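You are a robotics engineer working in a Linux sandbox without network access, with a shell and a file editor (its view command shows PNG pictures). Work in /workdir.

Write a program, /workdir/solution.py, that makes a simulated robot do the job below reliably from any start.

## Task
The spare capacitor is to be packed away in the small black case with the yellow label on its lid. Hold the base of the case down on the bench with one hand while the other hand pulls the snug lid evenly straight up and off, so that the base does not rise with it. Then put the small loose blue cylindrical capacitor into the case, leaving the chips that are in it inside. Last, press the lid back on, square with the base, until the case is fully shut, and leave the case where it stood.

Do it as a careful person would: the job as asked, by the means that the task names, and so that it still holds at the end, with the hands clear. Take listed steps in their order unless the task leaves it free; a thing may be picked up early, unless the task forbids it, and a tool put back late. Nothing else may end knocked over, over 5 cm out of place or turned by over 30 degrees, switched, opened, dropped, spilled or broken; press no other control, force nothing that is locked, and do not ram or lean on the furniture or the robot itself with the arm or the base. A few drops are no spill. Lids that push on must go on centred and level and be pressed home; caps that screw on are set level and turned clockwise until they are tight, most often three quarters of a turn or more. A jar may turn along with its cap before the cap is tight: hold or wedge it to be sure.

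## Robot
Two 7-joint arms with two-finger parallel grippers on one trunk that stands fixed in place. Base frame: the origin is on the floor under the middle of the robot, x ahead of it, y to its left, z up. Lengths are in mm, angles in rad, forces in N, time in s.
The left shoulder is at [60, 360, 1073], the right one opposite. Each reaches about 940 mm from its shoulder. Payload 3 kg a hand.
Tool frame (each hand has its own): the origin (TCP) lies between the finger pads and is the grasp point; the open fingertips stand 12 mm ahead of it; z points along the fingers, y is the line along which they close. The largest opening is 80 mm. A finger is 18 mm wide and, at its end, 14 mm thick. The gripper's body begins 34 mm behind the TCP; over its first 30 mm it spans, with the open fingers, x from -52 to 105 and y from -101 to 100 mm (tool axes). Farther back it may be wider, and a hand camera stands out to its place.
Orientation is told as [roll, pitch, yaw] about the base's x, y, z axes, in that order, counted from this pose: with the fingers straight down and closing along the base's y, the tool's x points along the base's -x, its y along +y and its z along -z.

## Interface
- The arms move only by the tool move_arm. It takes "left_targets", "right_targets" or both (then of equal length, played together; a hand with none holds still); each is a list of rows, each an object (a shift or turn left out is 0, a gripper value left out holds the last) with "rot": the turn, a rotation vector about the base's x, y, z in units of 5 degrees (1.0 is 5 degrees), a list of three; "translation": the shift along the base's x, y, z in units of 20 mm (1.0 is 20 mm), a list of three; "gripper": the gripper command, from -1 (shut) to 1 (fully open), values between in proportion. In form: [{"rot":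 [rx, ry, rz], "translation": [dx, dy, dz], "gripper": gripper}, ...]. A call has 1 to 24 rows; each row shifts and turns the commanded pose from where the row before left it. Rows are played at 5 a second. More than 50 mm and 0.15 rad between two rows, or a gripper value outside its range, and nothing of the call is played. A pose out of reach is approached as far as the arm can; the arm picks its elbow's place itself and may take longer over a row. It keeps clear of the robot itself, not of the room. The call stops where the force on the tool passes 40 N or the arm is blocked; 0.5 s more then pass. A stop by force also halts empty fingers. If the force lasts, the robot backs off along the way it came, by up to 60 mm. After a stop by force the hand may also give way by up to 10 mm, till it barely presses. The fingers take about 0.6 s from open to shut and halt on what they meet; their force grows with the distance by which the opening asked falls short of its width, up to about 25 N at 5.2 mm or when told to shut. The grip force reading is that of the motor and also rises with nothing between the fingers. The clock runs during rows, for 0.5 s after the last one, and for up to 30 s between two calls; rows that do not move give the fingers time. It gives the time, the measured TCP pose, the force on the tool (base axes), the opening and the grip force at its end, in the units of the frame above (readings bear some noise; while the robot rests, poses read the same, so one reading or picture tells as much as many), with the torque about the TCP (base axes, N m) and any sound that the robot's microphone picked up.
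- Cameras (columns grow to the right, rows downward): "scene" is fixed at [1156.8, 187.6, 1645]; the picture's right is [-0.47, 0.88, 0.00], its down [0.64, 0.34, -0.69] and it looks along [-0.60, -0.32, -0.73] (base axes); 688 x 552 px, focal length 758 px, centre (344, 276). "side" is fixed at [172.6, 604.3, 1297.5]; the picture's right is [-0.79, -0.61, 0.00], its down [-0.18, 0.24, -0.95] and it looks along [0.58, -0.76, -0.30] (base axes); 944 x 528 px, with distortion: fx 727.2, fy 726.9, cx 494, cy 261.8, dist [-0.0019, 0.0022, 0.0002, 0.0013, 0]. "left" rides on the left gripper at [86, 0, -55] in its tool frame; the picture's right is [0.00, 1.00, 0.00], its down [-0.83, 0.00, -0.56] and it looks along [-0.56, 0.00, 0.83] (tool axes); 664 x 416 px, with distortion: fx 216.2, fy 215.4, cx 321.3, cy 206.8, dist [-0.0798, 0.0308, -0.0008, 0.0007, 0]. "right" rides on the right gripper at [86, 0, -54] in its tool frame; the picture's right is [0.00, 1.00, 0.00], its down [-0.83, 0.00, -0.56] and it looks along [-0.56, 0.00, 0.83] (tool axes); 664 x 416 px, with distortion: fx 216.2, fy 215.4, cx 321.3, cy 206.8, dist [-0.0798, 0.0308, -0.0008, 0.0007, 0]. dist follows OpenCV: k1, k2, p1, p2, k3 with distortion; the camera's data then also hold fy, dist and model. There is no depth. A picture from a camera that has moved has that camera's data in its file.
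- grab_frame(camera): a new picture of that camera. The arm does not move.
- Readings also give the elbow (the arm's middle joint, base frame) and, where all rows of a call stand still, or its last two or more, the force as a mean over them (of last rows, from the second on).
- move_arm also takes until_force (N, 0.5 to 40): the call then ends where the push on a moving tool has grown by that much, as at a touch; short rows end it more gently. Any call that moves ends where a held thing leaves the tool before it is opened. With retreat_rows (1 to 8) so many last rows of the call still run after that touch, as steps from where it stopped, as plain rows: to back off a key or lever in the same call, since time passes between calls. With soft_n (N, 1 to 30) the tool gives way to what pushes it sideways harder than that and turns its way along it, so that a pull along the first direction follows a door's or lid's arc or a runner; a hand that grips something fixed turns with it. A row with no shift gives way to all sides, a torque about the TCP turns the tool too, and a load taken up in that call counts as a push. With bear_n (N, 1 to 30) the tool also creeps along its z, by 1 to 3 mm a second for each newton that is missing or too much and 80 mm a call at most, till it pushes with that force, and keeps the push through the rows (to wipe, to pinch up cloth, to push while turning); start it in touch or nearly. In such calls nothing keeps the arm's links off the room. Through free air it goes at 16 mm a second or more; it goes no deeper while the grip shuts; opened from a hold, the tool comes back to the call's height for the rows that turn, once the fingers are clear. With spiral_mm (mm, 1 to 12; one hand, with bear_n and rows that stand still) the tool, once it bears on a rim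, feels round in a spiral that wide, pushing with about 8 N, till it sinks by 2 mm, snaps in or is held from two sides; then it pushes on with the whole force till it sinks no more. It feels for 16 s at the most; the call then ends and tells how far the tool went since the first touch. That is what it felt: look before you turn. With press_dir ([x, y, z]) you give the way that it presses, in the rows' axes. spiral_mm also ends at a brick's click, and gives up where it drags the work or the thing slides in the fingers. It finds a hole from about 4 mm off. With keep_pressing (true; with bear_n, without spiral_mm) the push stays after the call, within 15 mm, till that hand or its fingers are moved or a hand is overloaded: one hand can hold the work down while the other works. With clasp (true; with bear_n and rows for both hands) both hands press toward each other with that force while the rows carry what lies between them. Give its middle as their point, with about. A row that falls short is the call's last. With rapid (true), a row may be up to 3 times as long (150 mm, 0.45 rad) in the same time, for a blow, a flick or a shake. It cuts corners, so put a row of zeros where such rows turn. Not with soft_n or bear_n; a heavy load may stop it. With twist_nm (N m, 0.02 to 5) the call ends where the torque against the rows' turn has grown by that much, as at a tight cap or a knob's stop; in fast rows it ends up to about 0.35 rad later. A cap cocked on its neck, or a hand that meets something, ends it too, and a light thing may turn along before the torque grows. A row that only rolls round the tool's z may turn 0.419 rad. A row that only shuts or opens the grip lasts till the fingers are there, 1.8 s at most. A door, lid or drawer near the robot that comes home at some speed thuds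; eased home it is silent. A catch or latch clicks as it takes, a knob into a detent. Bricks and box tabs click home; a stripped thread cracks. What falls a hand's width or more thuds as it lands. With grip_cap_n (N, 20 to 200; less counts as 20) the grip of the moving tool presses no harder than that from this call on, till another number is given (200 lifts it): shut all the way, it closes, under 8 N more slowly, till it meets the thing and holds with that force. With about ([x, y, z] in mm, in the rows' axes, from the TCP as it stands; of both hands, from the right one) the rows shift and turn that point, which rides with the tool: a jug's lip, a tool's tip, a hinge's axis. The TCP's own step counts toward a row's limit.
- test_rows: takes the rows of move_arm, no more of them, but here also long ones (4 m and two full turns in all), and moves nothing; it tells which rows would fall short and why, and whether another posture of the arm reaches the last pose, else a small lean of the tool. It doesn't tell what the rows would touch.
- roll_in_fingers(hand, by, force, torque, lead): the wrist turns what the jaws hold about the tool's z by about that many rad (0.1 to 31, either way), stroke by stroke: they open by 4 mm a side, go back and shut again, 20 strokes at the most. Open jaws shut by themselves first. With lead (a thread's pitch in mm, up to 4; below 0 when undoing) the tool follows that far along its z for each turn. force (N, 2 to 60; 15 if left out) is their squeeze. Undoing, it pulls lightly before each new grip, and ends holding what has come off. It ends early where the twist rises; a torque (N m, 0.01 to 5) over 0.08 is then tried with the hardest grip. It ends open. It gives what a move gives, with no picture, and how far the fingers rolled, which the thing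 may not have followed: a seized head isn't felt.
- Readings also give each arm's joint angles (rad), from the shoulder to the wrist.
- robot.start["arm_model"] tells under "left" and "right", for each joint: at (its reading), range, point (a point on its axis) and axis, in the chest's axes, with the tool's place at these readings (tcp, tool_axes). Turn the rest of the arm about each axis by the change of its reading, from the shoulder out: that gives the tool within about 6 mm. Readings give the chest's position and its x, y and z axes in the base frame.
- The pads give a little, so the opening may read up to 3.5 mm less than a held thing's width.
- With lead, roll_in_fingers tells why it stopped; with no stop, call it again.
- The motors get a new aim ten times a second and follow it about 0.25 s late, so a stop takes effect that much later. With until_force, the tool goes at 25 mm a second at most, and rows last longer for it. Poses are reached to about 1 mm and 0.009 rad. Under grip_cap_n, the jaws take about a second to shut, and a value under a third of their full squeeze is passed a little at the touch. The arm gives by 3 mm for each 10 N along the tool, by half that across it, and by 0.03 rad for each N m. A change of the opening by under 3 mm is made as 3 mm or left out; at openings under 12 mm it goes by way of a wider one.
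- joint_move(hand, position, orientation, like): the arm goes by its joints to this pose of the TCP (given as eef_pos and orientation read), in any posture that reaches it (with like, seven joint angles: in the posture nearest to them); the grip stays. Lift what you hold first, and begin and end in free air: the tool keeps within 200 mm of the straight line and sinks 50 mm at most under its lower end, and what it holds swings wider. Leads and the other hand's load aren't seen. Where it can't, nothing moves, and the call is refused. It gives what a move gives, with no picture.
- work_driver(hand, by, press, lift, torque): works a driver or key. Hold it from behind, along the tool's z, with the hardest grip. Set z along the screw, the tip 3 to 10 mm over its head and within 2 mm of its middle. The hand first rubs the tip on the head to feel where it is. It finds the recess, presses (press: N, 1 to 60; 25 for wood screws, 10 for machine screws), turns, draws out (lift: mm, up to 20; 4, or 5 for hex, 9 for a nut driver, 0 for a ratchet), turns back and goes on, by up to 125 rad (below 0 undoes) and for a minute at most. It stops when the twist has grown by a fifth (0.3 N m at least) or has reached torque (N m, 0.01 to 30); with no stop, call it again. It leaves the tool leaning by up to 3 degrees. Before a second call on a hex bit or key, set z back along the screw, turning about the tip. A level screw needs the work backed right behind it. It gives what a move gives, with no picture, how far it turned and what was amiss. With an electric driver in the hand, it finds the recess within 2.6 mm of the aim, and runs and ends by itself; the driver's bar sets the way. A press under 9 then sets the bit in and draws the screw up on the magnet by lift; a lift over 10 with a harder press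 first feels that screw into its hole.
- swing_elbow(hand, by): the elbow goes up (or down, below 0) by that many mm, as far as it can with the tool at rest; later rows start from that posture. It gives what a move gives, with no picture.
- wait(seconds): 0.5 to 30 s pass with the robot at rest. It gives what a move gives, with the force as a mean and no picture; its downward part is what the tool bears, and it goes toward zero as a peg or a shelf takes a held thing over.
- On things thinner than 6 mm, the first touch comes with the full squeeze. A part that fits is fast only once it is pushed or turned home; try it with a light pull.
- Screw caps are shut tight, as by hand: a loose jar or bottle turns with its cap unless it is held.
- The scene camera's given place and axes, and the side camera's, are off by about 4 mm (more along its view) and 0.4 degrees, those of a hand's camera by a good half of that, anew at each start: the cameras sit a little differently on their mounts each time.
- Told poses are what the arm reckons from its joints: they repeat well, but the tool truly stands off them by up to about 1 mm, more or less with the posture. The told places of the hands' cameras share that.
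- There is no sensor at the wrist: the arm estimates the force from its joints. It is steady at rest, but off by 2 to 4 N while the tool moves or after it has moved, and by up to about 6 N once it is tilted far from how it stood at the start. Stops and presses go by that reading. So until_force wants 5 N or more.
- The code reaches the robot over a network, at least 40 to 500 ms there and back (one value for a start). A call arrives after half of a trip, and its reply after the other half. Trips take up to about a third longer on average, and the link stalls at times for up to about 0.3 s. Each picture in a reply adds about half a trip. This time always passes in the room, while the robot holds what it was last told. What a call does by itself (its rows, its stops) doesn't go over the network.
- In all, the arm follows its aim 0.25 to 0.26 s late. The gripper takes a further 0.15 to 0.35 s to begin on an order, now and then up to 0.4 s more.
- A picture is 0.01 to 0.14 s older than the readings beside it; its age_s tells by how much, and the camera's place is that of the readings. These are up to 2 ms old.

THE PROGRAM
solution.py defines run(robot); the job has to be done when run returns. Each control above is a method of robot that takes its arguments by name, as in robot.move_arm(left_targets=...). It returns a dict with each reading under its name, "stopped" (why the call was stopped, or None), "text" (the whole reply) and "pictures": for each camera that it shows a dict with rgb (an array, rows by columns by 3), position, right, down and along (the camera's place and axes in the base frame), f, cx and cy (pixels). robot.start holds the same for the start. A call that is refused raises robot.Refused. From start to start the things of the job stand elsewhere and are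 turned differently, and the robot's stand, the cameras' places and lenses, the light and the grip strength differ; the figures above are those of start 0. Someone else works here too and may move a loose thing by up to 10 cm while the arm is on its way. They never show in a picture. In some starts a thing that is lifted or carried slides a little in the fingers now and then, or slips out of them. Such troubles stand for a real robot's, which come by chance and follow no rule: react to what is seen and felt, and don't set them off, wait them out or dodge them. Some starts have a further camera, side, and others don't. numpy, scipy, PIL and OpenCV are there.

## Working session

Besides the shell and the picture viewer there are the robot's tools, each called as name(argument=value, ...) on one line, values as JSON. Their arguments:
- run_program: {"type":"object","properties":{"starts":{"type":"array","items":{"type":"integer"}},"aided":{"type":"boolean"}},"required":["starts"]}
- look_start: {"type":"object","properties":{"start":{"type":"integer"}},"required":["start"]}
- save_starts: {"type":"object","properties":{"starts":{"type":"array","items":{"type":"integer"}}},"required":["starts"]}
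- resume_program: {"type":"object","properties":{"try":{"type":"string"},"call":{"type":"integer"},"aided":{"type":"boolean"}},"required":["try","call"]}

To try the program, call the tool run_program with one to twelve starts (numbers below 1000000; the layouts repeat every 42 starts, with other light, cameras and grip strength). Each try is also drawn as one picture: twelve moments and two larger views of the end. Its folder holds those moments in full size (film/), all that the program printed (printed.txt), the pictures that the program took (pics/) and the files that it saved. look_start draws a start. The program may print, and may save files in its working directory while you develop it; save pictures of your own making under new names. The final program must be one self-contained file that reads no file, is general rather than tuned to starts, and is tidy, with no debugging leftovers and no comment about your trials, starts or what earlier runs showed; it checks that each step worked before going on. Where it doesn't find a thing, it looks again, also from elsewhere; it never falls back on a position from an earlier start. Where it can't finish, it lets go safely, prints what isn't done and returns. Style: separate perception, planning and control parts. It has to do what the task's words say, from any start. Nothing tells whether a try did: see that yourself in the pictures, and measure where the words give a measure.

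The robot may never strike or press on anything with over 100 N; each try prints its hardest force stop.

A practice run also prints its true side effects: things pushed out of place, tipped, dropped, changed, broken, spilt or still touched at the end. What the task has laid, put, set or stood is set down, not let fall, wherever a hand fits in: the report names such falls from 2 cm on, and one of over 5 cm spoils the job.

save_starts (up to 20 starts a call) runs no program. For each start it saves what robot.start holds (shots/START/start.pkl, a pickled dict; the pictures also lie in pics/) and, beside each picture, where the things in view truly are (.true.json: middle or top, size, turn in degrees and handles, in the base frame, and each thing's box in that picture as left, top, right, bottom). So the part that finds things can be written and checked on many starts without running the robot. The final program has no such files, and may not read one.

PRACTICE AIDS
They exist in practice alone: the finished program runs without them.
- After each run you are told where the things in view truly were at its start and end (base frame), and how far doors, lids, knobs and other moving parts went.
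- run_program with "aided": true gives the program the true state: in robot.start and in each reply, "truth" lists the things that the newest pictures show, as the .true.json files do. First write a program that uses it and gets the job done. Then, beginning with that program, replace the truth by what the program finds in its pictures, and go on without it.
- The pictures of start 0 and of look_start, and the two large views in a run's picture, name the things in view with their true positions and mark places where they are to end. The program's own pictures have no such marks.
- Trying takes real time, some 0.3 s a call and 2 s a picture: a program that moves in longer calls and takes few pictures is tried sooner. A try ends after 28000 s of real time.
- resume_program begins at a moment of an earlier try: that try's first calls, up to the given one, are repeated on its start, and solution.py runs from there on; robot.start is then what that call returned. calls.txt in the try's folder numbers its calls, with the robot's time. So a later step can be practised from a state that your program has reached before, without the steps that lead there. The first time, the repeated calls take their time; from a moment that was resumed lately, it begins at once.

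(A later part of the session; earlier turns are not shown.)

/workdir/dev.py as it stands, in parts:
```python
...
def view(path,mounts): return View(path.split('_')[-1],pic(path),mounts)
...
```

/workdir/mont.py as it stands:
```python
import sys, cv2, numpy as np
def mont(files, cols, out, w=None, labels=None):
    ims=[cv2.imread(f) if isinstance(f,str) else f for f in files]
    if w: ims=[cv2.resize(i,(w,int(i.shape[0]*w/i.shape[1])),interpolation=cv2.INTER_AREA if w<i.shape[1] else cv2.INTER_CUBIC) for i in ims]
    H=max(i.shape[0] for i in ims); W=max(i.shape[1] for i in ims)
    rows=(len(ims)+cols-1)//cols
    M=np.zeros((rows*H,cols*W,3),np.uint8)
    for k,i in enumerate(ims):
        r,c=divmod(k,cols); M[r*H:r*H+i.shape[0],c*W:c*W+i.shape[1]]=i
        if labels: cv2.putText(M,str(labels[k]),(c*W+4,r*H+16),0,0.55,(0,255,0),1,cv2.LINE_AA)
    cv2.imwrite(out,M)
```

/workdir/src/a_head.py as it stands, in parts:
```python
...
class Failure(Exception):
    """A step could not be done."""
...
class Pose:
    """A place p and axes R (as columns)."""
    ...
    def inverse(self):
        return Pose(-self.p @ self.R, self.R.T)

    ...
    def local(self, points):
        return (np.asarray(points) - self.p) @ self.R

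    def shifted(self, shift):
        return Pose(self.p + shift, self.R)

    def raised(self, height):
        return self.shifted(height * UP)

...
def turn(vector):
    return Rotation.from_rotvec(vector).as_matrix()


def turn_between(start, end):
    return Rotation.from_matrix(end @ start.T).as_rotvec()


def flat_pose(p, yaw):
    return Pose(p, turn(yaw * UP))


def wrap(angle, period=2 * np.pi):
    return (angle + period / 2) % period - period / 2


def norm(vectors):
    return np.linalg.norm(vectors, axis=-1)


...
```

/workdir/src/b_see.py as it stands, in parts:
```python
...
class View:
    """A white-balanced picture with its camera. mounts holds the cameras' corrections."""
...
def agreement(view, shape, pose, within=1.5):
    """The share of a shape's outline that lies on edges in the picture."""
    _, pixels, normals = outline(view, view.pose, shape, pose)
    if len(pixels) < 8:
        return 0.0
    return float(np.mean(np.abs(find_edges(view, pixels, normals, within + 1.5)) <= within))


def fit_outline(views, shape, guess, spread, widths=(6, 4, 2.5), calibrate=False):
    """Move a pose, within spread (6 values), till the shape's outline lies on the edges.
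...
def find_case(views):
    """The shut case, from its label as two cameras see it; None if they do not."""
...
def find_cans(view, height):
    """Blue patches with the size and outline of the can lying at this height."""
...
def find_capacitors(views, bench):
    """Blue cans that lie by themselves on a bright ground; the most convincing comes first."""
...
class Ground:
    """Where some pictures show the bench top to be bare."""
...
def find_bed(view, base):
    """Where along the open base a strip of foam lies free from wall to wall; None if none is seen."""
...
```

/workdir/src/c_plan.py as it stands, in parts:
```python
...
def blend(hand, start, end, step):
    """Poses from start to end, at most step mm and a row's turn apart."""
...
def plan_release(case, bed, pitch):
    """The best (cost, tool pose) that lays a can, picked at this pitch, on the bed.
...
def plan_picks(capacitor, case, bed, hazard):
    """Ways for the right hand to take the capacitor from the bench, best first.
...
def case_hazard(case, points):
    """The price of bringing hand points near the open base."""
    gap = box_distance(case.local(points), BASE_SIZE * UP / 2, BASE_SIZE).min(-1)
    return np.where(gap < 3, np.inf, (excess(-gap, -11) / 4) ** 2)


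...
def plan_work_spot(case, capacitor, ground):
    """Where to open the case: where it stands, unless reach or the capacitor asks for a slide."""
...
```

```bash
cd /workdir; cat > src/d_control.py <<'EOF'
# =============================================================================
# Control
# =============================================================================

TOUCH = 8.0
HOLD_DOWN = 14.0
HARDEST_PRESS = 28.0
LID_CLEAR = 16.0
CARRY_HEIGHT = BASE_SIZE[2] + 7.0
FLAT_SPREAD = [8, 8, 0.5, 1e-6, 1e-6, 0.1]
HELD_LID_SPREAD = [1.5, 4, 4, 0.1, 0.015, 0.015]


class Arms:
    """Moves, readings and pictures."""

    def __init__(self, robot):
        self.robot = robot
        self.reading = robot.start
        self.cameras = list(robot.start["pictures"])
        self.mounts = {}
        self.sounds = ""

    def pose(self, hand):
        axes = Rotation.from_euler("xyz", self.reading[hand + "_orientation"]).as_matrix() @ FINGERS_DOWN
        return Pose(self.reading[hand + "_eef_pos"], axes)

    def support(self, hand):
        """The upward force on a hand."""
        return self.reading[hand + "_contact_force"][2]

    def holds(self, hand, width):
        return -4.5 < self.reading[hand + "_opening"] - width < 2.5 and self.reading[hand + "_grasp_force"] > 8

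    def first_views(self):
        return [View(camera, picture, self.mounts) for camera, picture in self.robot.start["pictures"].items()]

    def look(self, *cameras):
        """New views from the given cameras, or from all."""
        return [View(camera, self.robot.grab_frame(camera=camera)["pictures"][camera], self.mounts)
                for camera in cameras or self.cameras]

    def rows(self, hand, path, step):
        rows, here = [], self.pose(hand)
        for goal in path:
            for pose in blend(hand, here, goal, step):
                rows.append({"translation": ((pose.p - here.p) / 20).tolist(),
                             "rot": (np.degrees(turn_between(here.R, pose.R)) / 5).tolist()})
                here = pose
        return rows

    def play(self, rows, touch=None):
        """Play rows for one hand or both; False if they were stopped."""
        count = max(map(len, rows.values()))
        options = {"until_force": touch} if touch else {}
        for first in range(0, count, 24):
            targets = {hand + "_targets": (some + [{}] * (count - len(some)))[first:first + 24]
                       for hand, some in rows.items()}
            self.reading = self.robot.move_arm(**targets, **options)
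            self.sounds += " ".join(line for line in self.reading["text"].splitlines() if line.startswith("heard"))
            if self.reading["stopped"]:
                return False
        return True

    def move(self, step=40.0, touch=None, **paths):
        """Lead hands through lists of poses and let them settle; False if they were stopped."""
        return self.play({hand: self.rows(hand, path, step) + [{}] for hand, path in paths.items()}, touch)

    def travel(self, step=40.0, **paths):
        if not self.move(step, **paths):
            raise Failure("a hand was stopped on its way: %s" % self.reading["stopped"])

    def settle(self, hand, goal, touch=TOUCH):
        """Bring a hand to a pose near by, gently and exactly; False if it touches something first."""
        for _ in range(3):
            if not self.move(10.0, touch, **{hand: [goal]}):
                return False
            here = self.pose(hand)
            if norm(here.p - goal.p) < 0.7 and norm(turn_between(here.R, goal.R)) < 0.008:
                break
        return norm(here.p - goal.p) < 3

    def lift(self, hand, height, step=10.0, touch=None):
        """Raise a hand's aim, or lower it, whatever the hand bears on."""
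        return self.move(step, touch, **{hand: [self.pose(hand).raised(height)]})

    def grip(self, hand, opening):
        self.play({hand: [{"gripper": opening / 40 - 1}]})

    def reaches(self, hand, path):
        rows = self.rows(hand, path, 45.0)
        if len(rows) > 24:
            size = -(-len(rows) // 24)
            rows = [merged(rows[i:i + size]) for i in range(0, len(rows), size)]
        return "fall short" not in self.robot.test_rows(**{hand + "_targets": rows})["text"]


def merged(rows):
    axes = np.eye(3)
    for row in rows:
        axes = turn(np.radians(row["rot"]) * 5) @ axes
    return {"translation": np.sum([row["translation"] for row in rows], axis=0).tolist(),
            "rot": (np.degrees(turn_between(np.eye(3), axes)) / 5).tolist()}


def apart(one, other):
    return norm(one.p - other.p) + 50 * abs(wrap(one.yaw - other.yaw, np.pi))


class Job:
    """The steps of the job, and what is known about the things."""

    def __init__(self, robot):
        self.arms = Arms(robot)
        self.home = None
        self.base = None
        self.capacitor = None
        self.ground = None
        self.lid_in_hand = None
        self.bed = 0.0

    # ---- Opening the case ----

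    def take_lid(self):
        arms = self.arms
        views = arms.first_views()
        case = find_case(views)
        self.capacitor = find_capacitors(views, case.p[2])[0]
        spot = plan_work_spot(case, self.capacitor, Ground(views, case.p[2]))
        arms.travel(left=[case @ LID_GRIP.shifted([0, 60, 100])], right=[spot @ BASE_GRIP.shifted([0, -80, 100])])
        near = arms.look()
        views += near
        case = fit_outline(views, CASE_SHAPE, case, [15, 15, 15, 1e-6, 1e-6, 0.1], (10, 6, 4, 2.5), True)
        self.capacitor = find_capacitors(near, case.p[2])[0]
        self.ground = Ground(views, case.p[2])
        spot = plan_work_spot(case, self.capacitor, self.ground)
        arms.travel(left=[case @ LID_GRIP.raised(25)], right=[spot @ BASE_GRIP.shifted([0, -60, 35])])
        views += arms.look(*HANDS)
        case = fit_outline(views, CASE_SHAPE, case, [15, 15, 15, 1e-6, 1e-6, 0.1], (10, 6, 4, 2.5), True)
        self.home = self.base = case
        spot = plan_work_spot(case, self.capacitor, self.ground)
        print("case", case.p, case.yaw, "spot", spot.p, arms.mounts)
        if not arms.settle("left", case @ LID_GRIP):
            raise Failure("the left hand did not get round the lid")
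        arms.grip("left", 0)
        if not arms.holds("left", LID_SIZE[0]):
            raise Failure("the lid is not in the left hand")
        self.lid_in_hand = LID_GRIP.inverse()
        self.slide_case(spot)

    def slide_case(self, spot):
        if apart(spot, self.base) > 1.5:
            self.arms.settle("left", spot @ self.lid_in_hand.inverse(), touch=12.0)
        self.base = spot

    def hold_base(self):
        arms = self.arms
        arms.travel(right=[self.base @ BASE_GRIP.shifted([0, -35, 10])])
        if not arms.settle("right", self.base @ BASE_GRIP):
            raise Failure("the right hand did not get round the base")
        arms.grip("right", 0)
        if not arms.holds("right", BASE_SIZE[0]):
            raise Failure("the base is not in the right hand")

    def pull_lid(self):
        arms = self.arms
        free = {hand: arms.support(hand) for hand in HANDS}
        start = arms.pose("left")
        arms.sounds = ""
        sunk = 0.0
        for _ in range(7):
            pull = free["left"] - arms.support("left")
            while arms.support("right") - free["right"] < max(HOLD_DOWN, pull + 8) and sunk < 15:
                arms.lift("right", -2.5)
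                sunk += 2.5
            arms.lift("left", 2.0, step=1.0)
            if "pop" in arms.sounds or arms.pose("left").p[2] > start.p[2] + 5:
                break
        arms.travel(5.0, left=[start.raised(LID_CLEAR)])
        arms.lift("right", sunk)
        if not arms.holds("left", LID_SIZE[0]):
            raise Failure("the lid slid out of the left hand")

    def park_lid(self):
        beyond = max(self.base.local(self.capacitor.centre)[1], 0) + 190
        grip = self.base @ LID_GRIP
        along = self.base.R[:, 1]
        self.arms.travel(25.0, left=[grip.shifted(115 * along).raised(LID_CLEAR),
                                     grip.shifted(beyond * along).raised(-20)])

    def inspect_base(self):
        arms = self.arms
        arms.grip("right", 80)
        arms.travel(20.0, right=[self.base @ BASE_GRIP.shifted([0, -40, 20])])
        views = arms.look()
        self.base = fit_outline(views, BASE_SHAPE, self.base, FLAT_SPREAD)
        right = [view for view in views if view.camera == "right"][0]
        self.bed = find_bed(right, self.base)
        print("base", self.base.p, self.base.yaw, "bed", self.bed, [agreement(v, BASE_SHAPE, self.base) for v in views])
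        arms.travel(right=[self.base @ BASE_GRIP.shifted([0, -70, 90])])

    # ---- The capacitor ----

    def picks(self):
        return plan_picks(self.capacitor, self.base, self.bed, lambda points: case_hazard(self.base, points))

    def pick_capacitor(self):
        arms = self.arms
        bench = self.base.p[2]
        for height in (110, 50, 50, 50):
            pick = self.picks()[0]
            above = pick.pose.raised(height)
            print("reach", arms.reaches("right", [above, pick.pose]), pick.cost, np.degrees([pick.pitch, pick.skew]))
            arms.travel(right=[above])
            found = find_capacitors(arms.look("right"), bench)
            seen = min(found, key=lambda can: norm(can.centre - self.capacitor.centre))
            moved = norm(seen.centre - self.capacitor.centre)
            print("capacitor", seen, len(found))
            self.capacitor = seen
            if height == 50 and moved < 4:
                break
        pick = min(self.picks(), key=lambda other: other.cost + 20 * norm(turn_between(other.pose.R, pick.pose.R)))
        arms.grip("right", PICK_OPENING)
        arms.travel(15.0, right=[pick.pose.raised(16)])
        arms.look("right")
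        arms.settle("right", pick.pose)
        arms.look("right")
        arms.grip("right", 0)
        arms.look("right")
        if not arms.holds("right", 2 * CAN_RADIUS):
            raise Failure("the capacitor is not in the right hand")
        return pick

    def lay_capacitor(self, pick):
        arms = self.arms
        _, release = plan_release(self.base, self.bed, pick.pitch)
        leads = self.capacitor.leads * np.sign(flat_pose(UP, self.capacitor.yaw).R[:, 0] @ pick.pose.R[:, 0])
        across = self.base.R[:, 0]
        release = release.shifted(-5 * leads * np.sign(release.R[:, 0] @ across) * across)
        lifted = pick.pose.raised(CARRY_HEIGHT)
        above = release.raised(lifted.p[2] - release.p[2])
        arms.travel(12.0, right=[lifted])
        arms.look("right")
        arms.travel(25.0, right=[above])
        arms.look("right")
        arms.settle("right", release)
        arms.look("right")
        arms.grip("right", RELEASE_OPENING)
        arms.travel(10.0, right=[release.raised(40)])
        arms.look("right")

    # ---- Shutting the case ----

    def shut_case(self):
        arms = self.arms
        arms.travel(right=[arms.pose("right").raised(40), self.base @ BASE_GRIP.shifted([0, -70, 90])])
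        arms.grip("right", 80)
        arms.travel(right=[self.base @ BASE_GRIP.shifted([0, -40, 20])])
        views = arms.look()
        self.base = fit_outline(views, BASE_SHAPE, self.base, FLAT_SPREAD)
        right = [view for view in views if view.camera == "right"][0]
        print("base", self.base.p, self.base.yaw, list(find_cans(right, self.base.p[2] + FOAM_TOP + CAN_RADIUS)))
        grip = self.base @ self.lid_in_hand.inverse()
        arms.travel(25.0, left=[grip.shifted(115 * self.base.R[:, 1]).raised(LID_CLEAR)])
        views = arms.look()
        lid = fit_outline(views, LID_SHAPE, arms.pose("left") @ self.lid_in_hand, HELD_LID_SPREAD)
        seen = LID_GRIP @ arms.pose("left").inverse() @ lid
        print("lid", lid.p, seen.p, turn_between(np.eye(3), seen.R))
        arms.travel(20.0, left=[grip.raised(LID_CLEAR)])
        views = arms.look()
        lid = fit_outline(views, LID_SHAPE, arms.pose("left") @ self.lid_in_hand, HELD_LID_SPREAD)
        seen = LID_GRIP @ arms.pose("left").inverse() @ lid
        print("lid", lid.p, seen.p, turn_between(np.eye(3), seen.R))
        self.lid_in_hand = arms.pose("left").inverse() @ lid
        grip = self.base @ self.lid_in_hand.inverse()
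        arms.settle("left", grip.raised(4))
        arms.look(*HANDS)
        arms.sounds = ""
        free = arms.support("left")
        sunk = 0.0
        while "snap" not in arms.sounds and arms.support("left") - free < HARDEST_PRESS and sunk < 24:
            arms.lift("left", -3.0, step=1.5)
            sunk += 3.0
        arms.look(*HANDS)
        arms.lift("left", max(sunk - 4, 0))
        if "snap" not in arms.sounds:
            raise Failure("the lid did not snap shut")

    def leave(self):
        arms = self.arms
        arms.travel(right=[self.base @ BASE_GRIP.shifted([0, -100, 110])])
        self.slide_case(self.home)
        arms.grip("left", 80)
        arms.travel(15.0, left=[arms.pose("left").raised(30)])
        arms.travel(left=[self.home @ LID_GRIP.shifted([0, 70, 110])])
        arms.look()


def run(robot):
    job = Job(robot)
    try:
        job.take_lid()
        job.hold_base()
        job.pull_lid()
        job.park_lid()
        job.inspect_base()
        job.lay_capacitor(job.pick_capacitor())
        job.shut_case()
        job.leave()
    except Failure as failure:
        print("Not done:", failure)
        job.arms.look()
EOF
cat > src/z_dev.py <<'EOF'


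# ---- development wrapper ----
import traceback as _tb
np.set_printoptions(precision=2, suppress=True, linewidth=220)
_run = run
class _Logged:
    def __init__(s, robot):
        s._r = robot; s.start = robot.start; s.Refused = robot.Refused; s.n = 0; s.seen = {}
        s.truth(robot.start)
    def truth(s, r):
        for t in r.get('truth') or []:
            if any(k in t['name'] for k in ('case', 'capacitor', 'chip')):
                v = (tuple(t['centre']), t.get('yaw'), t.get('tilt'))
                if s.seen.get(t['name']) != v:
                    s.seen[t['name']] = v; print('        T', t['name'], *v)
    def __getattr__(s, name):
        f = getattr(s._r, name)
        def call(**k):
            r = f(**k); s.n += 1
            who = '<'.join(x.name for x in _tb.extract_stack()[:-1][::-1] if x.name not in ('play', 'move', '<listcomp>', 'run', '_run', '<module>'))[:44]
            if name == 'grab_frame':
                print(f"  #{s.n} pic {k['camera']}")
            elif name == 'test_rows':
                print(f"  #{s.n} test {r['text'][:150]}")
            else:
                out = f"  #{s.n} t{r['clock']:.0f} {who}"
                for h in HANDS:
                    if h + '_targets' in k or k.get('hand') == h:
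                        out += f" | {h[0].upper()} {r[h+'_eef_pos']} F{r[h+'_contact_force']} o{r[h+'_opening']} g{r[h+'_grasp_force']}"
                extra = [l for l in r['text'].split('\n') if l and not l.startswith(("left_", "right_", "chest", "clock", "left joints", "right joints"))]
                print(out, *(['STOP:', r['stopped']] if r['stopped'] else []), *(extra if extra else []))
            s.truth(r)
            return r
        return call
def run(robot):
    try:
        _run(_Logged(robot))
    except Exception:
        print('CRASH', _tb.format_exc())
EOF
cat > build.sh <<'EOF'
#!/bin/bash
cd /workdir
python3 - "$@" <<'PY'
import sys
parts=[open(f'src/{f}.py').read().strip('\n') for f in ('a_head','b_see','c_plan','d_control')]
s='\n\n\n'.join(parts)+'\n'
if 'dev' in sys.argv[1:]: s+=open('src/z_dev.py').read()
for a in sys.argv[1:]:
    if a.endswith('.py'): s+='\n'+open(a).read()
open('solution.py','w').write(s); compile(s,'solution.py','exec'); print(len(s.splitlines()),'lines')
PY
EOF
chmod +x build.sh; ./build.sh dev
```

```text
1073 lines
```

run_program(starts=[21], aided=true)

```text
start 21: the program ran to its end; ended at 118 s after 89 calls; force stops 1, the hardest at 40 N; side effects: none; picture: runs/007_start21/film.png
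truly, at the start (base frame, mm): black chip case middle [729.0, 99.0, 870.0], turned 0.0 degrees; spare capacitor middle [839.0, -119.0, 855.0], turned 11.0 degrees; chip case lid middle [729.0, 99.0, 896.0], turned 0.0 degrees; new relay middle [936.0, -153.0, 863.0], turned -96.0 degrees; old relay middle [944.0, -254.0, 861.0], turned 15.0 degrees
truly, at the end (base frame, mm): black chip case middle [728.0, 98.0, 870.0], turned 0.0 degrees; chip case lid middle [728.0, 98.0, 896.0], turned 0.0 degrees; new relay middle [936.0, -153.0, 863.0], turned -96.0 degrees; new relay middle [956.0, -155.0, 863.0], turned -96.0 degrees; control board middle [965.0, -131.0, 869.0], turned -96.0 degrees; iron cord middle [976.0, 146.0, 856.0]; pliers middle [913.0, 341.0, 858.0], turned -70.0 degrees; lacquer brush middle [998.0, 28.0, 854.0], turned 2.0 degrees; flux brush middle [998.0, 48.0, 854.0], turned 2.0 degrees; cover flap middle [1022.0, -142.0, 880.0], turned to -0.0 degrees (shut 0.0, open 110.0); small solder reel middle [1045.0, -15.0, 866.0], turned -90.0 degrees; silicone work mat middle [1018.0, -212.0, 857.0], turned -90.0 degrees; preheater power key middle [921.0, 450.0, 876.0], slid to -0.0 (shut 0.0, open 2.0); tip tinner tin middle [1080.0, -82.0, 871.0], turned -70.0 degrees; soldering iron middle [1101.0, 235.0, 891.0], turned -90.0 degrees; module cover middle [1067.0, -148.0, 880.0], turned -97.0 degrees
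truly, parts that move: cover flap turns from 0 (shut) to 110 (open) degrees: -0 at the start, -0 to -0 on the way, -0 at the end; preheater power key slides from 0 (shut) to 2 (open) mm: -0 at the start, -0 to -0 on the way, -0 at the end
0, 99.0, 897.0) 0.0 0
        T spare chip (728.0, 120.0, 880.0) -4.0 0
        T spare chip (728.0, 78.0, 880.0) 5.0 0
  #78 t107 lift<shut_case<_run_code<_run_module_as_main | L [728.6, 100.2, 907.1] F[-2.5, 1.9, 11.5] o57.1 g30.8 heard: snap stops so far: 1, the hardest at 40 N
        T black chip case (729.0, 99.0, 870.0) 0.0 0
        T spare capacitor (723.0, 99.0, 883.0) 0.0 11
        T chip case lid (729.0, 99.0, 896.0) 0.0 0
        T spare chip (729.0, 120.0, 880.0) -4.0 0
        T spare chip (729.0, 78.0, 880.0) 5.0 0
  #79 pic left
        T spare chip (729.0, 120.0, 880.0) -4.0 0
        T spare chip (729.0, 78.0, 880.0) 5.0 0
  #80 pic right
        T spare chip (729.0, 120.0, 880.0) -4.0 0
        T spare chip (729.0, 78.0, 880.0) 5.0 0
  #81 t109 lift<shut_case<_run_code<_run_module_as_main | L [728.7, 100.2, 907.2] F[-0.3, 1.5, 2.2] o57.1 g31.1 stops so far: 1, the hardest at 40 N
        T spare chip (729.0, 120.0, 880.0) -4.0 0
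        T spare chip (729.0, 78.0, 880.0) 5.0 0
  #82 t111 travel<leave<_run_code<_run_module_as_main | R [727.6, -47.8, 986.0] F[-1.8, 1.1, 0.4] o79.8 g0.1 stops so far: 1, the hardest at 40 N
        T black chip case (728.0, 98.0, 870.0) 0.0 0
        T spare capacitor (722.0, 98.0, 883.0) 0.0 11
        T chip case lid (728.0, 98.0, 896.0) 0.0 0
        T spare chip (728.0, 119.0, 880.0) -4.0 0
        T spare chip (728.0, 77.0, 881.0) 5.0 0
  #83 t113 grip<leave<_run_code<_run_module_as_main | L [728.3, 100.0, 907.6] F[-0.4, 0.8, 1.6] o80.0 g0.0 stops so far: 1, the hardest at 40 N
        T spare chip (729.0, 120.0, 880.0) -4.0 0
        T spare chip (728.0, 78.0, 880.0) 5.0 0
  #84 t114 travel<leave<_run_code<_run_module_as_main | L [728.6, 100.4, 936.9] F[0.3, 2.2, -0.8] o80.0 g0.0 stops so far: 1, the hardest at 40 N
        T spare chip (729.0, 120.0, 880.0) -4.0 0
        T spare chip (728.0, 78.0, 880.0) 5.0 0
  #85 t116 travel<leave<_run_code<_run_module_as_main | L [728.1, 170.9, 1016.6] F[0.6, 0.9, 0.7] o80.0 g0.2 stops so far: 1, the hardest at 40 N
        T spare chip (729.0, 120.0, 880.0) -4.0 0
        T spare chip (728.0, 78.0, 880.0) 5.0 0
  #86 pic scene
        T spare chip (729.0, 120.0, 880.0) -4.0 0
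        T spare chip (728.0, 78.0, 880.0) 5.0 0
  #87 pic right
        T spare chip (729.0, 120.0, 880.0) -4.0 0
        T spare chip (728.0, 78.0, 880.0) 5.0 0
  #88 pic left
        T spare chip (729.0, 120.0, 880.0) -4.0 0
        T spare chip (728.0, 78.0, 880.0) 5.0 0
  #89 pic side
```

```bash
cd /workdir; ls runs/007_start21 runs/007_start21/pics | head -30; grep -v "spare chip" runs/007_start21/printed.txt | sed 's/<_run_code<_run_module_as_main//; s/stops so far.*//' | cut -c1-250
```

```text
runs/007_start21:
calls.txt
film
film.png
pics
printed.txt
solution.py

runs/007_start21/pics:
000_left.json
000_left.png
000_right.json
000_right.png
000_scene.json
000_scene.png
000_side.json
000_side.png
003_scene.json
003_scene.png
004_right.json
004_right.png
005_left.json
005_left.png
006_side.json
006_side.png
008_left.json
008_left.png
009_right.json
009_right.png
031_scene.json
        T black chip case (729.0, 99.0, 870.0) 0.0 0
        T spare capacitor (839.0, -119.0, 855.0) 11.0 0
        T chip case lid (729.0, 99.0, 896.0) 0.0 0
  #1 t5 travel<take_lid<_run_code<_run_module_as_mai | L [727.3, 161.6, 1007.6] F[-2.2, 1.6, 1.6] o80.0 g0.1 | R [726.8, -27.0, 976.5] F[-0.3, 1.0, 1.1] o80.0 g0.1
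  #2 pic scene
  #3 pic right
  #4 pic left
  #5 pic side
  #6 t10 travel<take_lid<_run_code<_run_module_as_mai | L [728.0, 100.7, 931.0] F[0.1, 0.7, 1.7] o80.0 g0.0 | R [728.5, -7.5, 911.5] F[-1.1, 0.0, 0.9] o80.0 g0.0
  #7 pic left
  #8 pic right
case [728.4   98.47 850.3 ] -0.0009159905654836367 spot [728.4   98.47 850.3 ] {'left': array([ 0.76, -1.31,  0.36, -0.  ,  0.  ,  0.  , -0.09]), 'right': array([-0.75,  0.25,  2.24, -0.  , -0.  ,  0.  , -0.04]), 'scene': array([-1.43, -0.69, -2.41, 
  #9 t13 settle<take_lid<_run_code<_run_module_as_mai | L [728.3, 100.4, 907.0] F[0.5, 2.2, 1.8] o80.0 g0.1
  #10 t15 grip<take_lid | L [728.3, 100.3, 907.0] F[0.6, 2.1, 1.9] o57.1 g30.6
  #11 t16 travel<hold_base<_run_code<_run_module_as_ma | R [728.4, 17.4, 886.3] F[-0.5, 1.2, 1.5] o80.0 g0.1
  #12 t19 settle<hold_base<_run_code<_run_module_as_ma | R [728.7, 52.8, 876.7] F[-1.0, 1.4, 1.1] o80.0 g0.1
  #13 t21 grip<hold_base | R [729.0, 52.7, 876.7] F[-0.5, 1.6, 0.9] o56.5 g31.3
  #14 t22 lift<pull_lid | R [729.1, 52.8, 876.7] F[-1.5, 1.3, 4.4] o56.5 g31.4
  #15 t23 lift<pull_lid | R [729.2, 52.8, 876.6] F[-3.1, 0.5, 9.7] o56.5 g30.6
  #16 t24 lift<pull_lid | R [729.1, 52.8, 876.6] F[-0.8, 1.3, 12.5] o56.5 g31.8
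  #17 t26 lift<pull_lid | R [729.2, 52.9, 876.3] F[-5.5, -0.5, 18.4] o56.5 g31.0
  #18 t27 lift<pull_lid | L [728.8, 100.4, 907.1] F[4.1, 0.7, -0.2] o57.1 g31.0
  #19 t29 lift<pull_lid | L [728.2, 100.1, 911.6] F[0.2, 1.7, 2.0] o57.1 g31.1 heard: pop
        T black chip case (730.0, 99.0, 870.0) 0.0 0
        T chip case lid (728.0, 99.0, 901.0) 0.0 0
  #20 t30 travel<pull_lid<_run_code<_run_module_as_mai | L [728.6, 100.1, 922.8] F[0.5, 0.9, 1.1] o57.1 g30.9
        T chip case lid (729.0, 99.0, 912.0) 0.0 0
  #21 t31 lift<pull_lid | R [728.5, 53.1, 876.6] F[-1.7, 0.8, 2.1] o56.5 g30.9
        T black chip case (728.0, 99.0, 870.0) 0.0 0
  #22 t34 travel<park_lid<_run_code<_run_module_as_mai | L [728.2, 290.4, 886.9] F[-0.7, 2.3, 1.9] o57.1 g31.3
        T chip case lid (729.0, 289.0, 876.0) 0.0 0
  #23 t36 grip<inspect_base<_run_code<_run_module_as_m | R [728.5, 52.8, 876.7] F[-1.2, 0.4, 1.3] o79.6 g0.1
  #24 t37 travel<inspect_base<_run_code<_run_module_as | R [727.9, 12.4, 896.2] F[-1.3, 1.1, 1.3] o79.6 g0.0
  #25 pic scene
  #26 pic right
  #27 pic left
  #28 pic side
base [728.14  98.31 850.47] -0.0036912401895613485 bed 1.0 [0.7, 1.0, 0.4230769230769231, 1.0]
  #29 t41 travel<inspect_base<_run_code<_run_module_as | R [728.4, -17.4, 966.1] F[-1.0, 1.0, 1.7] o79.6 g0.1
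  #30 test every row is in reach
reach True 0.9513646696327605 [15.  0.]
  #31 t47 travel<pick_capacitor<_run_code<_run_module_ | R [793.5, -75.5, 970.6] F[-0.3, 0.8, -0.1] o79.6 g0.1
  #32 t52 travel<pick_capacitor<_run_code<_run_module_ | R [844.0, -120.3, 974.7] F[0.7, -0.7, 0.1] o79.6 g0.1
        T chip case lid (728.0, 289.0, 876.0) 0.0 0
  #33 pic right
        T chip case lid (729.0, 289.0, 876.0) 0.0 0
capacitor Capacitor(centre=array([ 846.45, -117.18,  855.47]), yaw=np.float64(0.18461898659013942), leads=0) 1
  #34 test every row is in reach
reach True 0.9513646696327605 [15.  0.]
  #35 t54 travel<pick_capacitor<_run_code<_run_module_ | R [845.6, -117.8, 915.8] F[0.3, 0.8, 0.2] o79.6 g0.0
  #36 pic right
capacitor Capacitor(centre=array([ 845.48, -117.55,  855.47]), yaw=np.float64(0.22540711652592293), leads=-1) 1
  #37 t56 grip<pick_capacitor<_run_code<_run_module_as | R [845.6, -117.9, 915.9] F[0.4, 0.8, 0.5] o24.4 g0.1
  #38 t58 travel<pick_capacitor<_run_code<_run_module_ | R [843.6, -117.9, 881.1] F[0.1, -0.2, -0.3] o24.4 g0.1
  #39 pic right
  #40 t60 settle<pick_capacitor<_run_code<_run_module_ | R [844.2, -118.2, 864.6] F[-0.8, 0.6, 0.7] o24.4 g0.1 STOP: stopped in row 3 (right hand): the force on the tool passed its limit at 40 N (the readings are from after the stop); the commanded p
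  #41 pic right
  #42 t62 grip<pick_capacitor<_run_code<_run_module_as | R [844.3, -118.3, 864.6] F[-0.2, 0.9, 0.3] o8.5 g31.0 
        T spare capacitor (839.0, -119.0, 855.0) 13.0 4
  #43 pic right
  #44 t64 travel<lay_capacitor<_run_code<_run_module_a | R [844.1, -117.7, 911.8] F[-0.4, 0.0, 0.4] o8.5 g30.9 
        T spare capacitor (839.0, -119.0, 902.0) 13.0 4
        T chip case lid (728.0, 289.0, 876.0) 0.0 0
  #45 pic right
        T chip case lid (729.0, 289.0, 876.0) 0.0 0
  #46 t68 travel<lay_capacitor<_run_code<_run_module_a | R [732.9, 99.5, 913.6] F[-0.3, 0.3, -0.4] o8.5 g31.0 
        T spare capacitor (727.0, 99.0, 904.0) 0.0 6
        T chip case lid (728.0, 289.0, 876.0) 0.0 0
  #47 pic right
  #48 t70 settle<lay_capacitor<_run_code<_run_module_a | R [733.3, 98.9, 897.0] F[0.9, 0.2, 0.0] o8.5 g31.4 
        T spare capacitor (727.0, 99.0, 888.0) 0.0 6
        T chip case lid (729.0, 289.0, 876.0) 0.0 0
  #49 t71 settle<lay_capacitor<_run_code<_run_module_a | R [732.8, 99.3, 897.9] F[-0.3, 0.1, -0.7] o8.5 g31.4 
        T spare capacitor (727.0, 100.0, 889.0) 0.0 6
  #50 t72 settle<lay_capacitor<_run_code<_run_module_a | R [732.1, 99.7, 897.2] F[0.1, 0.8, 0.3] o8.5 g31.1 
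        T spare capacitor (726.0, 100.0, 888.0) -1.0 6
        T chip case lid (728.0, 289.0, 876.0) 0.0 0
  #51 pic right
        T chip case lid (729.0, 289.0, 876.0) 0.0 0
  #52 t74 grip<lay_capacitor<_run_code<_run_module_as_ | R [732.3, 99.6, 897.5] F[0.3, 0.8, 0.5] o18.6 g0.1 
        T spare capacitor (722.0, 99.0, 883.0) 0.0 11
  #53 t76 travel<lay_capacitor<_run_code<_run_module_a | R [733.0, 99.2, 938.1] F[0.0, 1.3, -0.7] o18.6 g0.1 
  #54 pic right
  #55 t82 travel<shut_case<_run_code<_run_module_as_ma | R [730.8, 35.1, 971.4] F[-1.2, 1.6, 0.4] o18.6 g0.0 
  #56 t87 travel<shut_case<_run_code<_run_module_as_ma | R [728.2, -19.0, 965.5] F[-0.8, 0.5, 0.6] o18.6 g0.0 
        T chip case lid (728.0, 289.0, 876.0) 0.0 0
  #57 t89 grip<shut_case | R [728.5, -19.2, 965.5] F[-1.9, 0.9, 0.3] o79.8 g0.0 
        T chip case lid (729.0, 289.0, 876.0) 0.0 0
  #58 t91 travel<shut_case<_run_code<_run_module_as_ma | R [727.8, 12.8, 895.9] F[-1.7, 0.6, 0.9] o79.8 g0.1 
        T chip case lid (729.0, 290.0, 876.0) 0.0 0
  #59 pic scene
        T chip case lid (729.0, 289.0, 876.0) 0.0 0
  #60 pic right
  #61 pic left
  #62 pic side
base [728.14  98.33 850.5 ] -0.0036525034840260667 [Capacitor(centre=array([728.84,  98.83, 883.5 ]), yaw=np.float64(3.1117089363915515), leads=1)]
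  #63 t94 travel<shut_case<_run_code<_run_module_as_ma | L [728.7, 215.4, 922.9] F[-0.6, 2.9, -0.6] o57.1 g30.9 
        T chip case lid (729.0, 214.0, 912.0) 0.0 0
  #64 pic scene
  #65 pic right
  #66 pic left
  #67 pic side
lid [728.96 213.88 866.9 ] [0.35 0.25 0.31] [-0.01 -0.    0.  ]
  #68 t99 travel<shut_case<_run_code<_run_module_as_ma | L [727.8, 99.7, 922.6] F[0.0, 1.6, 0.4] o57.1 g31.0 
        T chip case lid (728.0, 98.0, 912.0) 0.0 0
  #69 pic scene
        T chip case lid (728.0, 99.0, 912.0) 0.0 0
  #70 pic right
  #71 pic left
  #72 pic side
lid [728.13  98.18 866.04] [ 0.12  0.58 -0.26] [ 0. -0. -0.]
  #73 t102 settle<shut_case<_run_code<_run_module_as_ma | L [728.0, 100.1, 911.5] F[-0.7, 0.9, 1.7] o57.1 g31.4 
        T chip case lid (728.0, 99.0, 901.0) 0.0 0
  #74 pic left
        T chip case lid (728.0, 99.0, 900.0) 0.0 0
  #75 pic right
  #76 t104 lift<shut_case | L [728.1, 100.1, 908.5] F[-0.5, 1.2, 1.7] o57.1 g31.1 
        T chip case lid (728.0, 99.0, 898.0) 0.0 0
  #77 t106 lift<shut_case | L [728.4, 100.1, 908.0] F[-0.8, 1.2, 6.8] o57.1 g31.0 
        T chip case lid (728.0, 99.0, 897.0) 0.0 0
  #78 t107 lift<shut_case | L [728.6, 100.2, 907.1] F[-2.5, 1.9, 11.5] o57.1 g30.8 heard: snap 
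        T black chip case (729.0, 99.0, 870.0) 0.0 0
        T spare capacitor (723.0, 99.0, 883.0) 0.0 11
        T chip case lid (729.0, 99.0, 896.0) 0.0 0
  #79 pic left
  #80 pic right
  #81 t109 lift<shut_case | L [728.7, 100.2, 907.2] F[-0.3, 1.5, 2.2] o57.1 g31.1 
  #82 t111 travel<leave | R [727.6, -47.8, 986.0] F[-1.8, 1.1, 0.4] o79.8 g0.1 
        T black chip case (728.0, 98.0, 870.0) 0.0 0
        T spare capacitor (722.0, 98.0, 883.0) 0.0 11
        T chip case lid (728.0, 98.0, 896.0) 0.0 0
  #83 t113 grip<leave | L [728.3, 100.0, 907.6] F[-0.4, 0.8, 1.6] o80.0 g0.0 
  #84 t114 travel<leave | L [728.6, 100.4, 936.9] F[0.3, 2.2, -0.8] o80.0 g0.0 
  #85 t116 travel<leave | L [728.1, 170.9, 1016.6] F[0.6, 0.9, 0.7] o80.0 g0.2 
  #86 pic scene
  #87 pic right
  #88 pic left
  #89 pic side
```

View /workdir/runs/007_start21/film.png

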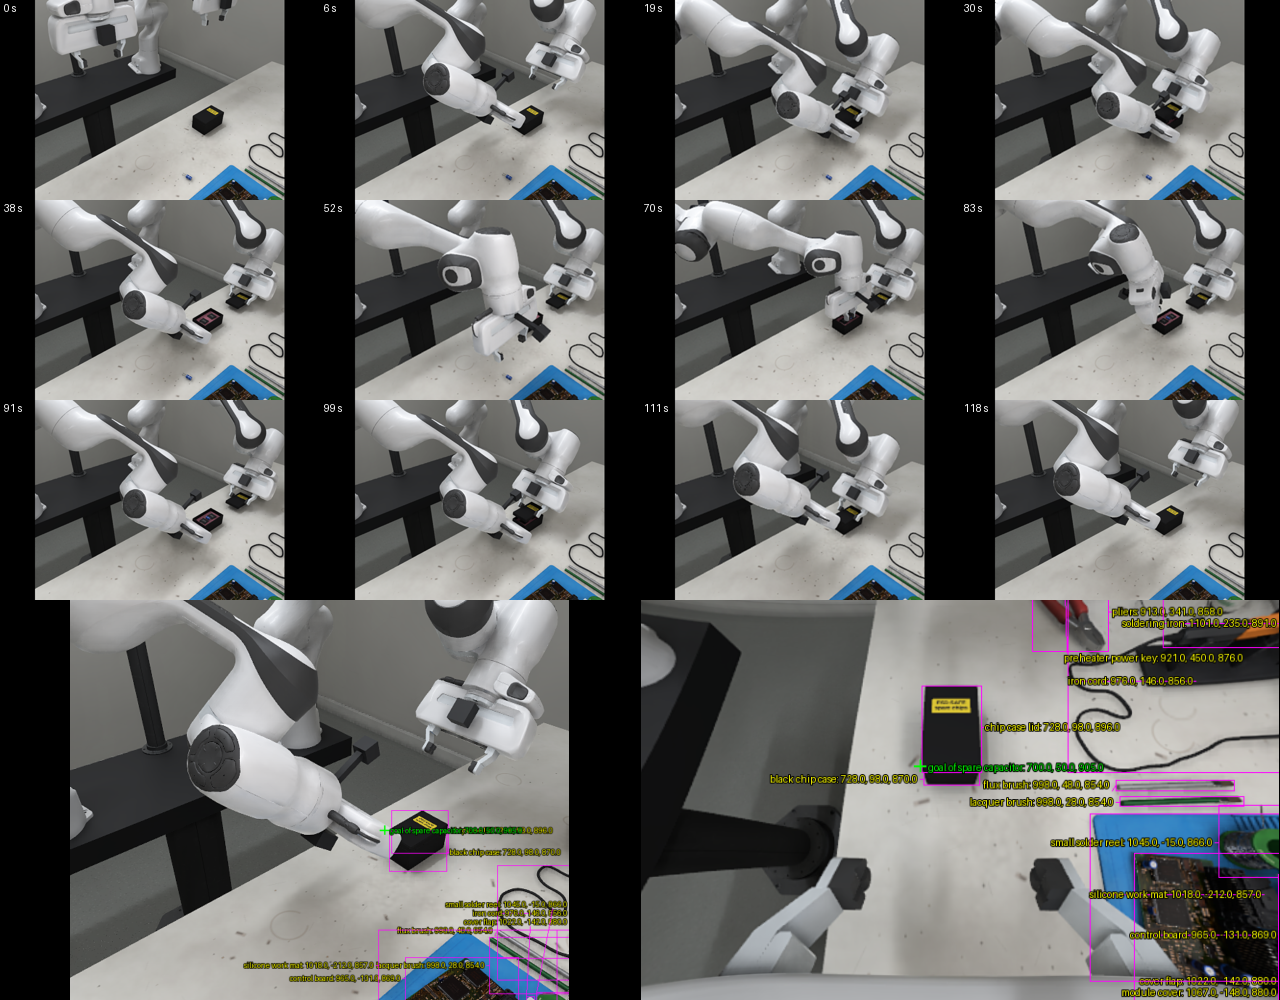

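```bash
cd /workdir; grep "#40" runs/007_start21/printed.txt; ls runs/007_start21/pics/*right.png | xargs -n1 basename | tr '\n' ' '; python3 -c "
from mont import mont
import glob,cv2
fs=sorted(glob.glob('runs/007_start21/pics/*right.png'))[4:14]
ims=[cv2.imread(f)[130:400,150:500] for f in fs]
mont(ims,4,'v/m.png',480,[f[-13:] for f in fs])"
```

```text
  #40 t60 settle<pick_capacitor<_run_code<_run_module_ | R [844.2, -118.2, 864.6] F[-0.8, 0.6, 0.7] o24.4 g0.1 STOP: stopped in row 3 (right hand): the force on the tool passed its limit at 40 N (the readings are from after the stop); the commanded pose is now the measured one stops so far: 1, the hardest at 40 N stopped in row 3 (right hand): the force on the tool passed its limit at 40 N (the readings are from after the stop); the commanded pose is now the measured one
000_right.png 004_right.png 009_right.png 032_right.png 040_right.png 044_right.png 048_right.png 050_right.png 052_right.png 055_right.png 057_right.png 062_right.png 066_right.png 074_right.png 079_right.png 084_right.png 089_right.png 095_right.png 103_right.png 
```

View /workdir/v/m.png

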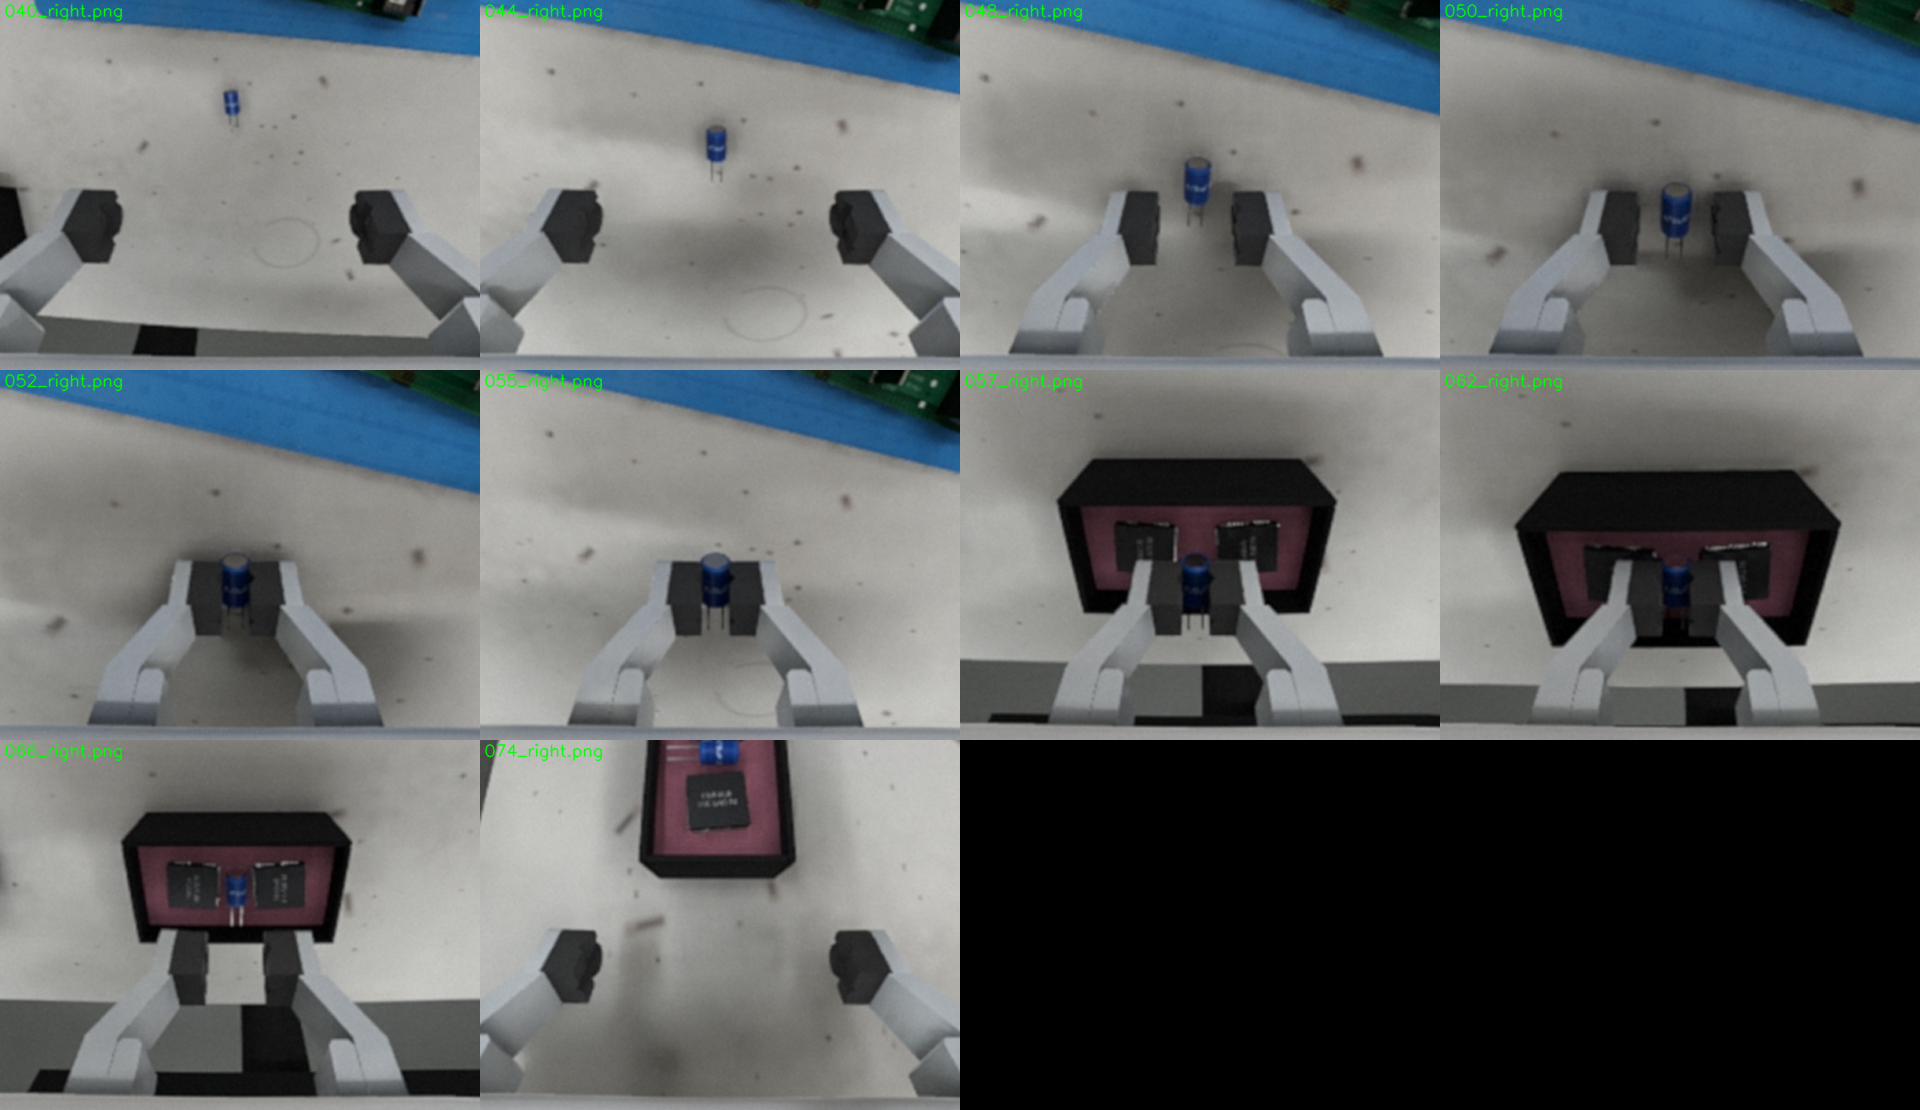

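```bash
cd /workdir; cat > src/z_dev.py <<'EOF'


# ---- development wrapper ----
import traceback as _tb, builtins as _bi
np.set_printoptions(precision=2, suppress=True, linewidth=220)
_run = run
_log = open('log.txt', 'w', buffering=1)
def log(*a): _bi.print(*a, file=_log)
def print(*a):
    log('##', *a)
    if 'not done' in str(a[0]).lower() or a[0] == 'CRASH': _bi.print(*a)
class _Logged:
    def __init__(s, robot):
        s._r = robot; s.start = robot.start; s.Refused = robot.Refused; s.n = 0; s.seen = {}
        s.truth(robot.start)
    def truth(s, r):
        k = 0
        for t in r.get('truth') or []:
            if any(w in t['name'] for w in ('case', 'capacitor', 'chip')):
                name = t['name']
                if name == 'spare chip': k += 1; name += str(k)
                v = np.array([*t['centre'], t.get('yaw') or 0, t.get('tilt') or 0], float)
                if name not in s.seen or np.abs(s.seen[name] - v).max() > (2.5 if 'spare chip' in name else 1.5):
                    s.seen[name] = v; log('        T', name, v)
    def __getattr__(s, name):
        f = getattr(s._r, name)
        def call(**k):
            r = f(**k); s.n += 1
            who = '<'.join([x.name for x in _tb.extract_stack()[:-1][::-1] if x.name not in ('play', 'move', 'run') and x.name[0] not in '_<'][:2])
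            if name == 'grab_frame':
                log(f"  #{s.n} pic {k['camera']}")
            elif name == 'test_rows':
                log(f"  #{s.n} test {r['text'][:150]}")
            else:
                out = f"  #{s.n} t{r['clock']:.0f} {who}"
                for h in HANDS:
                    if h + '_targets' in k or k.get('hand') == h:
                        out += f" | {h[0].upper()} {r[h+'_eef_pos']} F{r[h+'_contact_force']} o{r[h+'_opening']} g{r[h+'_grasp_force']}"
                extra = [l for l in r['text'].split('\n') if l and l != r['stopped'] and not l.startswith(("left_", "right_", "chest", "clock", "left joints", "right joints", "stops so far"))]
                log(out, *(['STOP:', r['stopped']] if r['stopped'] else []), *(['TEXT:'] + extra if extra else []))
            s.truth(r)
            return r
        return call
def run(robot):
    try:
        _run(_Logged(robot))
    except Exception:
        print('CRASH', _tb.format_exc())
EOF
cat > exp5.py <<'EOF'
def _run(robot):
    a=Arms(robot)
    p=a.pose('right'); goal=Pose([844.0,-118.0,868],p.R)
    a.move(10,right=[goal])
    for i in range(14):
        a.play({'right':[{'translation':[0,0,-0.5/20]}]})
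    a.move(5,right=[goal]); a.move(5,right=[goal])
    a.play({'right':[{'translation':[0,0,-0.5/20]}]*16},5)
    a.move(5,right=[goal]); a.move(5,right=[goal])
    a.play({'right':[{'translation':[0,0,-1/20]}]*10},5)
    a.move(5,right=[goal]); a.move(5,right=[goal])
    a.play({'right':[{'translation':[0,0,-2/20]}]*5},5)
    for z in (866.5,867.5,868.5):
        a.move(5,right=[Pose([844.0,-118.0,z],p.R)]);a.move(5,right=[Pose([844.0,-118.0,z],p.R)])
        a.grip('right',0); a.lift('right',10); a.look('right'); a.lift('right',-10,2); a.grip('right',24)
EOF
./build.sh dev exp5.py; sed -n 36,42p runs/007_start21/calls.txt
```

```text
1097 lines
36 54.1 s grab_frame
37 56.2 s move_arm
38 57.9 s move_arm
39 58.2 s grab_frame
40 60.1 s move_arm
41 60.5 s grab_frame
42 62.0 s move_arm
```

resume_program(try="007_start21", call=38, aided=true)

```text
start 21: the program ran to its end; ended at 115 s after 45 calls; force stops 0; side effects: esd case/cap is still touched; picture: runs/008_start21/film.png
truly, at the start (base frame, mm): black chip case middle [729.0, 99.0, 870.0], turned 0.0 degrees; spare capacitor middle [839.0, -119.0, 855.0], turned 11.0 degrees; chip case lid middle [729.0, 99.0, 896.0], turned 0.0 degrees; new relay middle [936.0, -153.0, 863.0], turned -96.0 degrees; old relay middle [944.0, -254.0, 861.0], turned 15.0 degrees
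truly, at the end (base frame, mm): black chip case middle [728.0, 99.0, 870.0], turned 0.0 degrees; spare capacitor middle [840.0, -119.0, 855.0], turned 14.0 degrees; chip case lid middle [729.0, 289.0, 876.0], turned 0.0 degrees; new relay middle [936.0, -153.0, 863.0], turned -96.0 degrees; new relay middle [956.0, -155.0, 863.0], turned -96.0 degrees; control board middle [965.0, -131.0, 869.0], turned -96.0 degrees; old relay middle [944.0, -254.0, 861.0], turned 15.0 degrees; spare chip middle [728.0, 120.0, 880.0], turned -4.0 degrees; cover flap middle [1022.0, -142.0, 880.0], turned to -0.0 degrees (shut 0.0, open 110.0); old relay middle [966.0, -252.0, 861.0], turned -135.0 degrees; pliers middle [913.0, 341.0, 858.0], turned -70.0 degrees; silicone work mat middle [1018.0, -212.0, 857.0], turned -90.0 degrees; lacquer brush middle [998.0, 28.0, 854.0], turned 2.0 degrees; spare chip middle [728.0, 78.0, 880.0], turned 5.0 degrees; small solder reel middle [1045.0, -15.0, 866.0], turned -90.0 degrees; flux brush middle [998.0, 48.0, 854.0], turned 2.0 degrees
truly, parts that move: cover flap turns from 0 (shut) to 110 (open) degrees: -0 at the start, -0 to -0 on the way, -0 at the end; preheater dial turns from 0 (shut) to 240 (open) degrees: 0 at the start, 0 to 0 on the way, 0 at the end
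```

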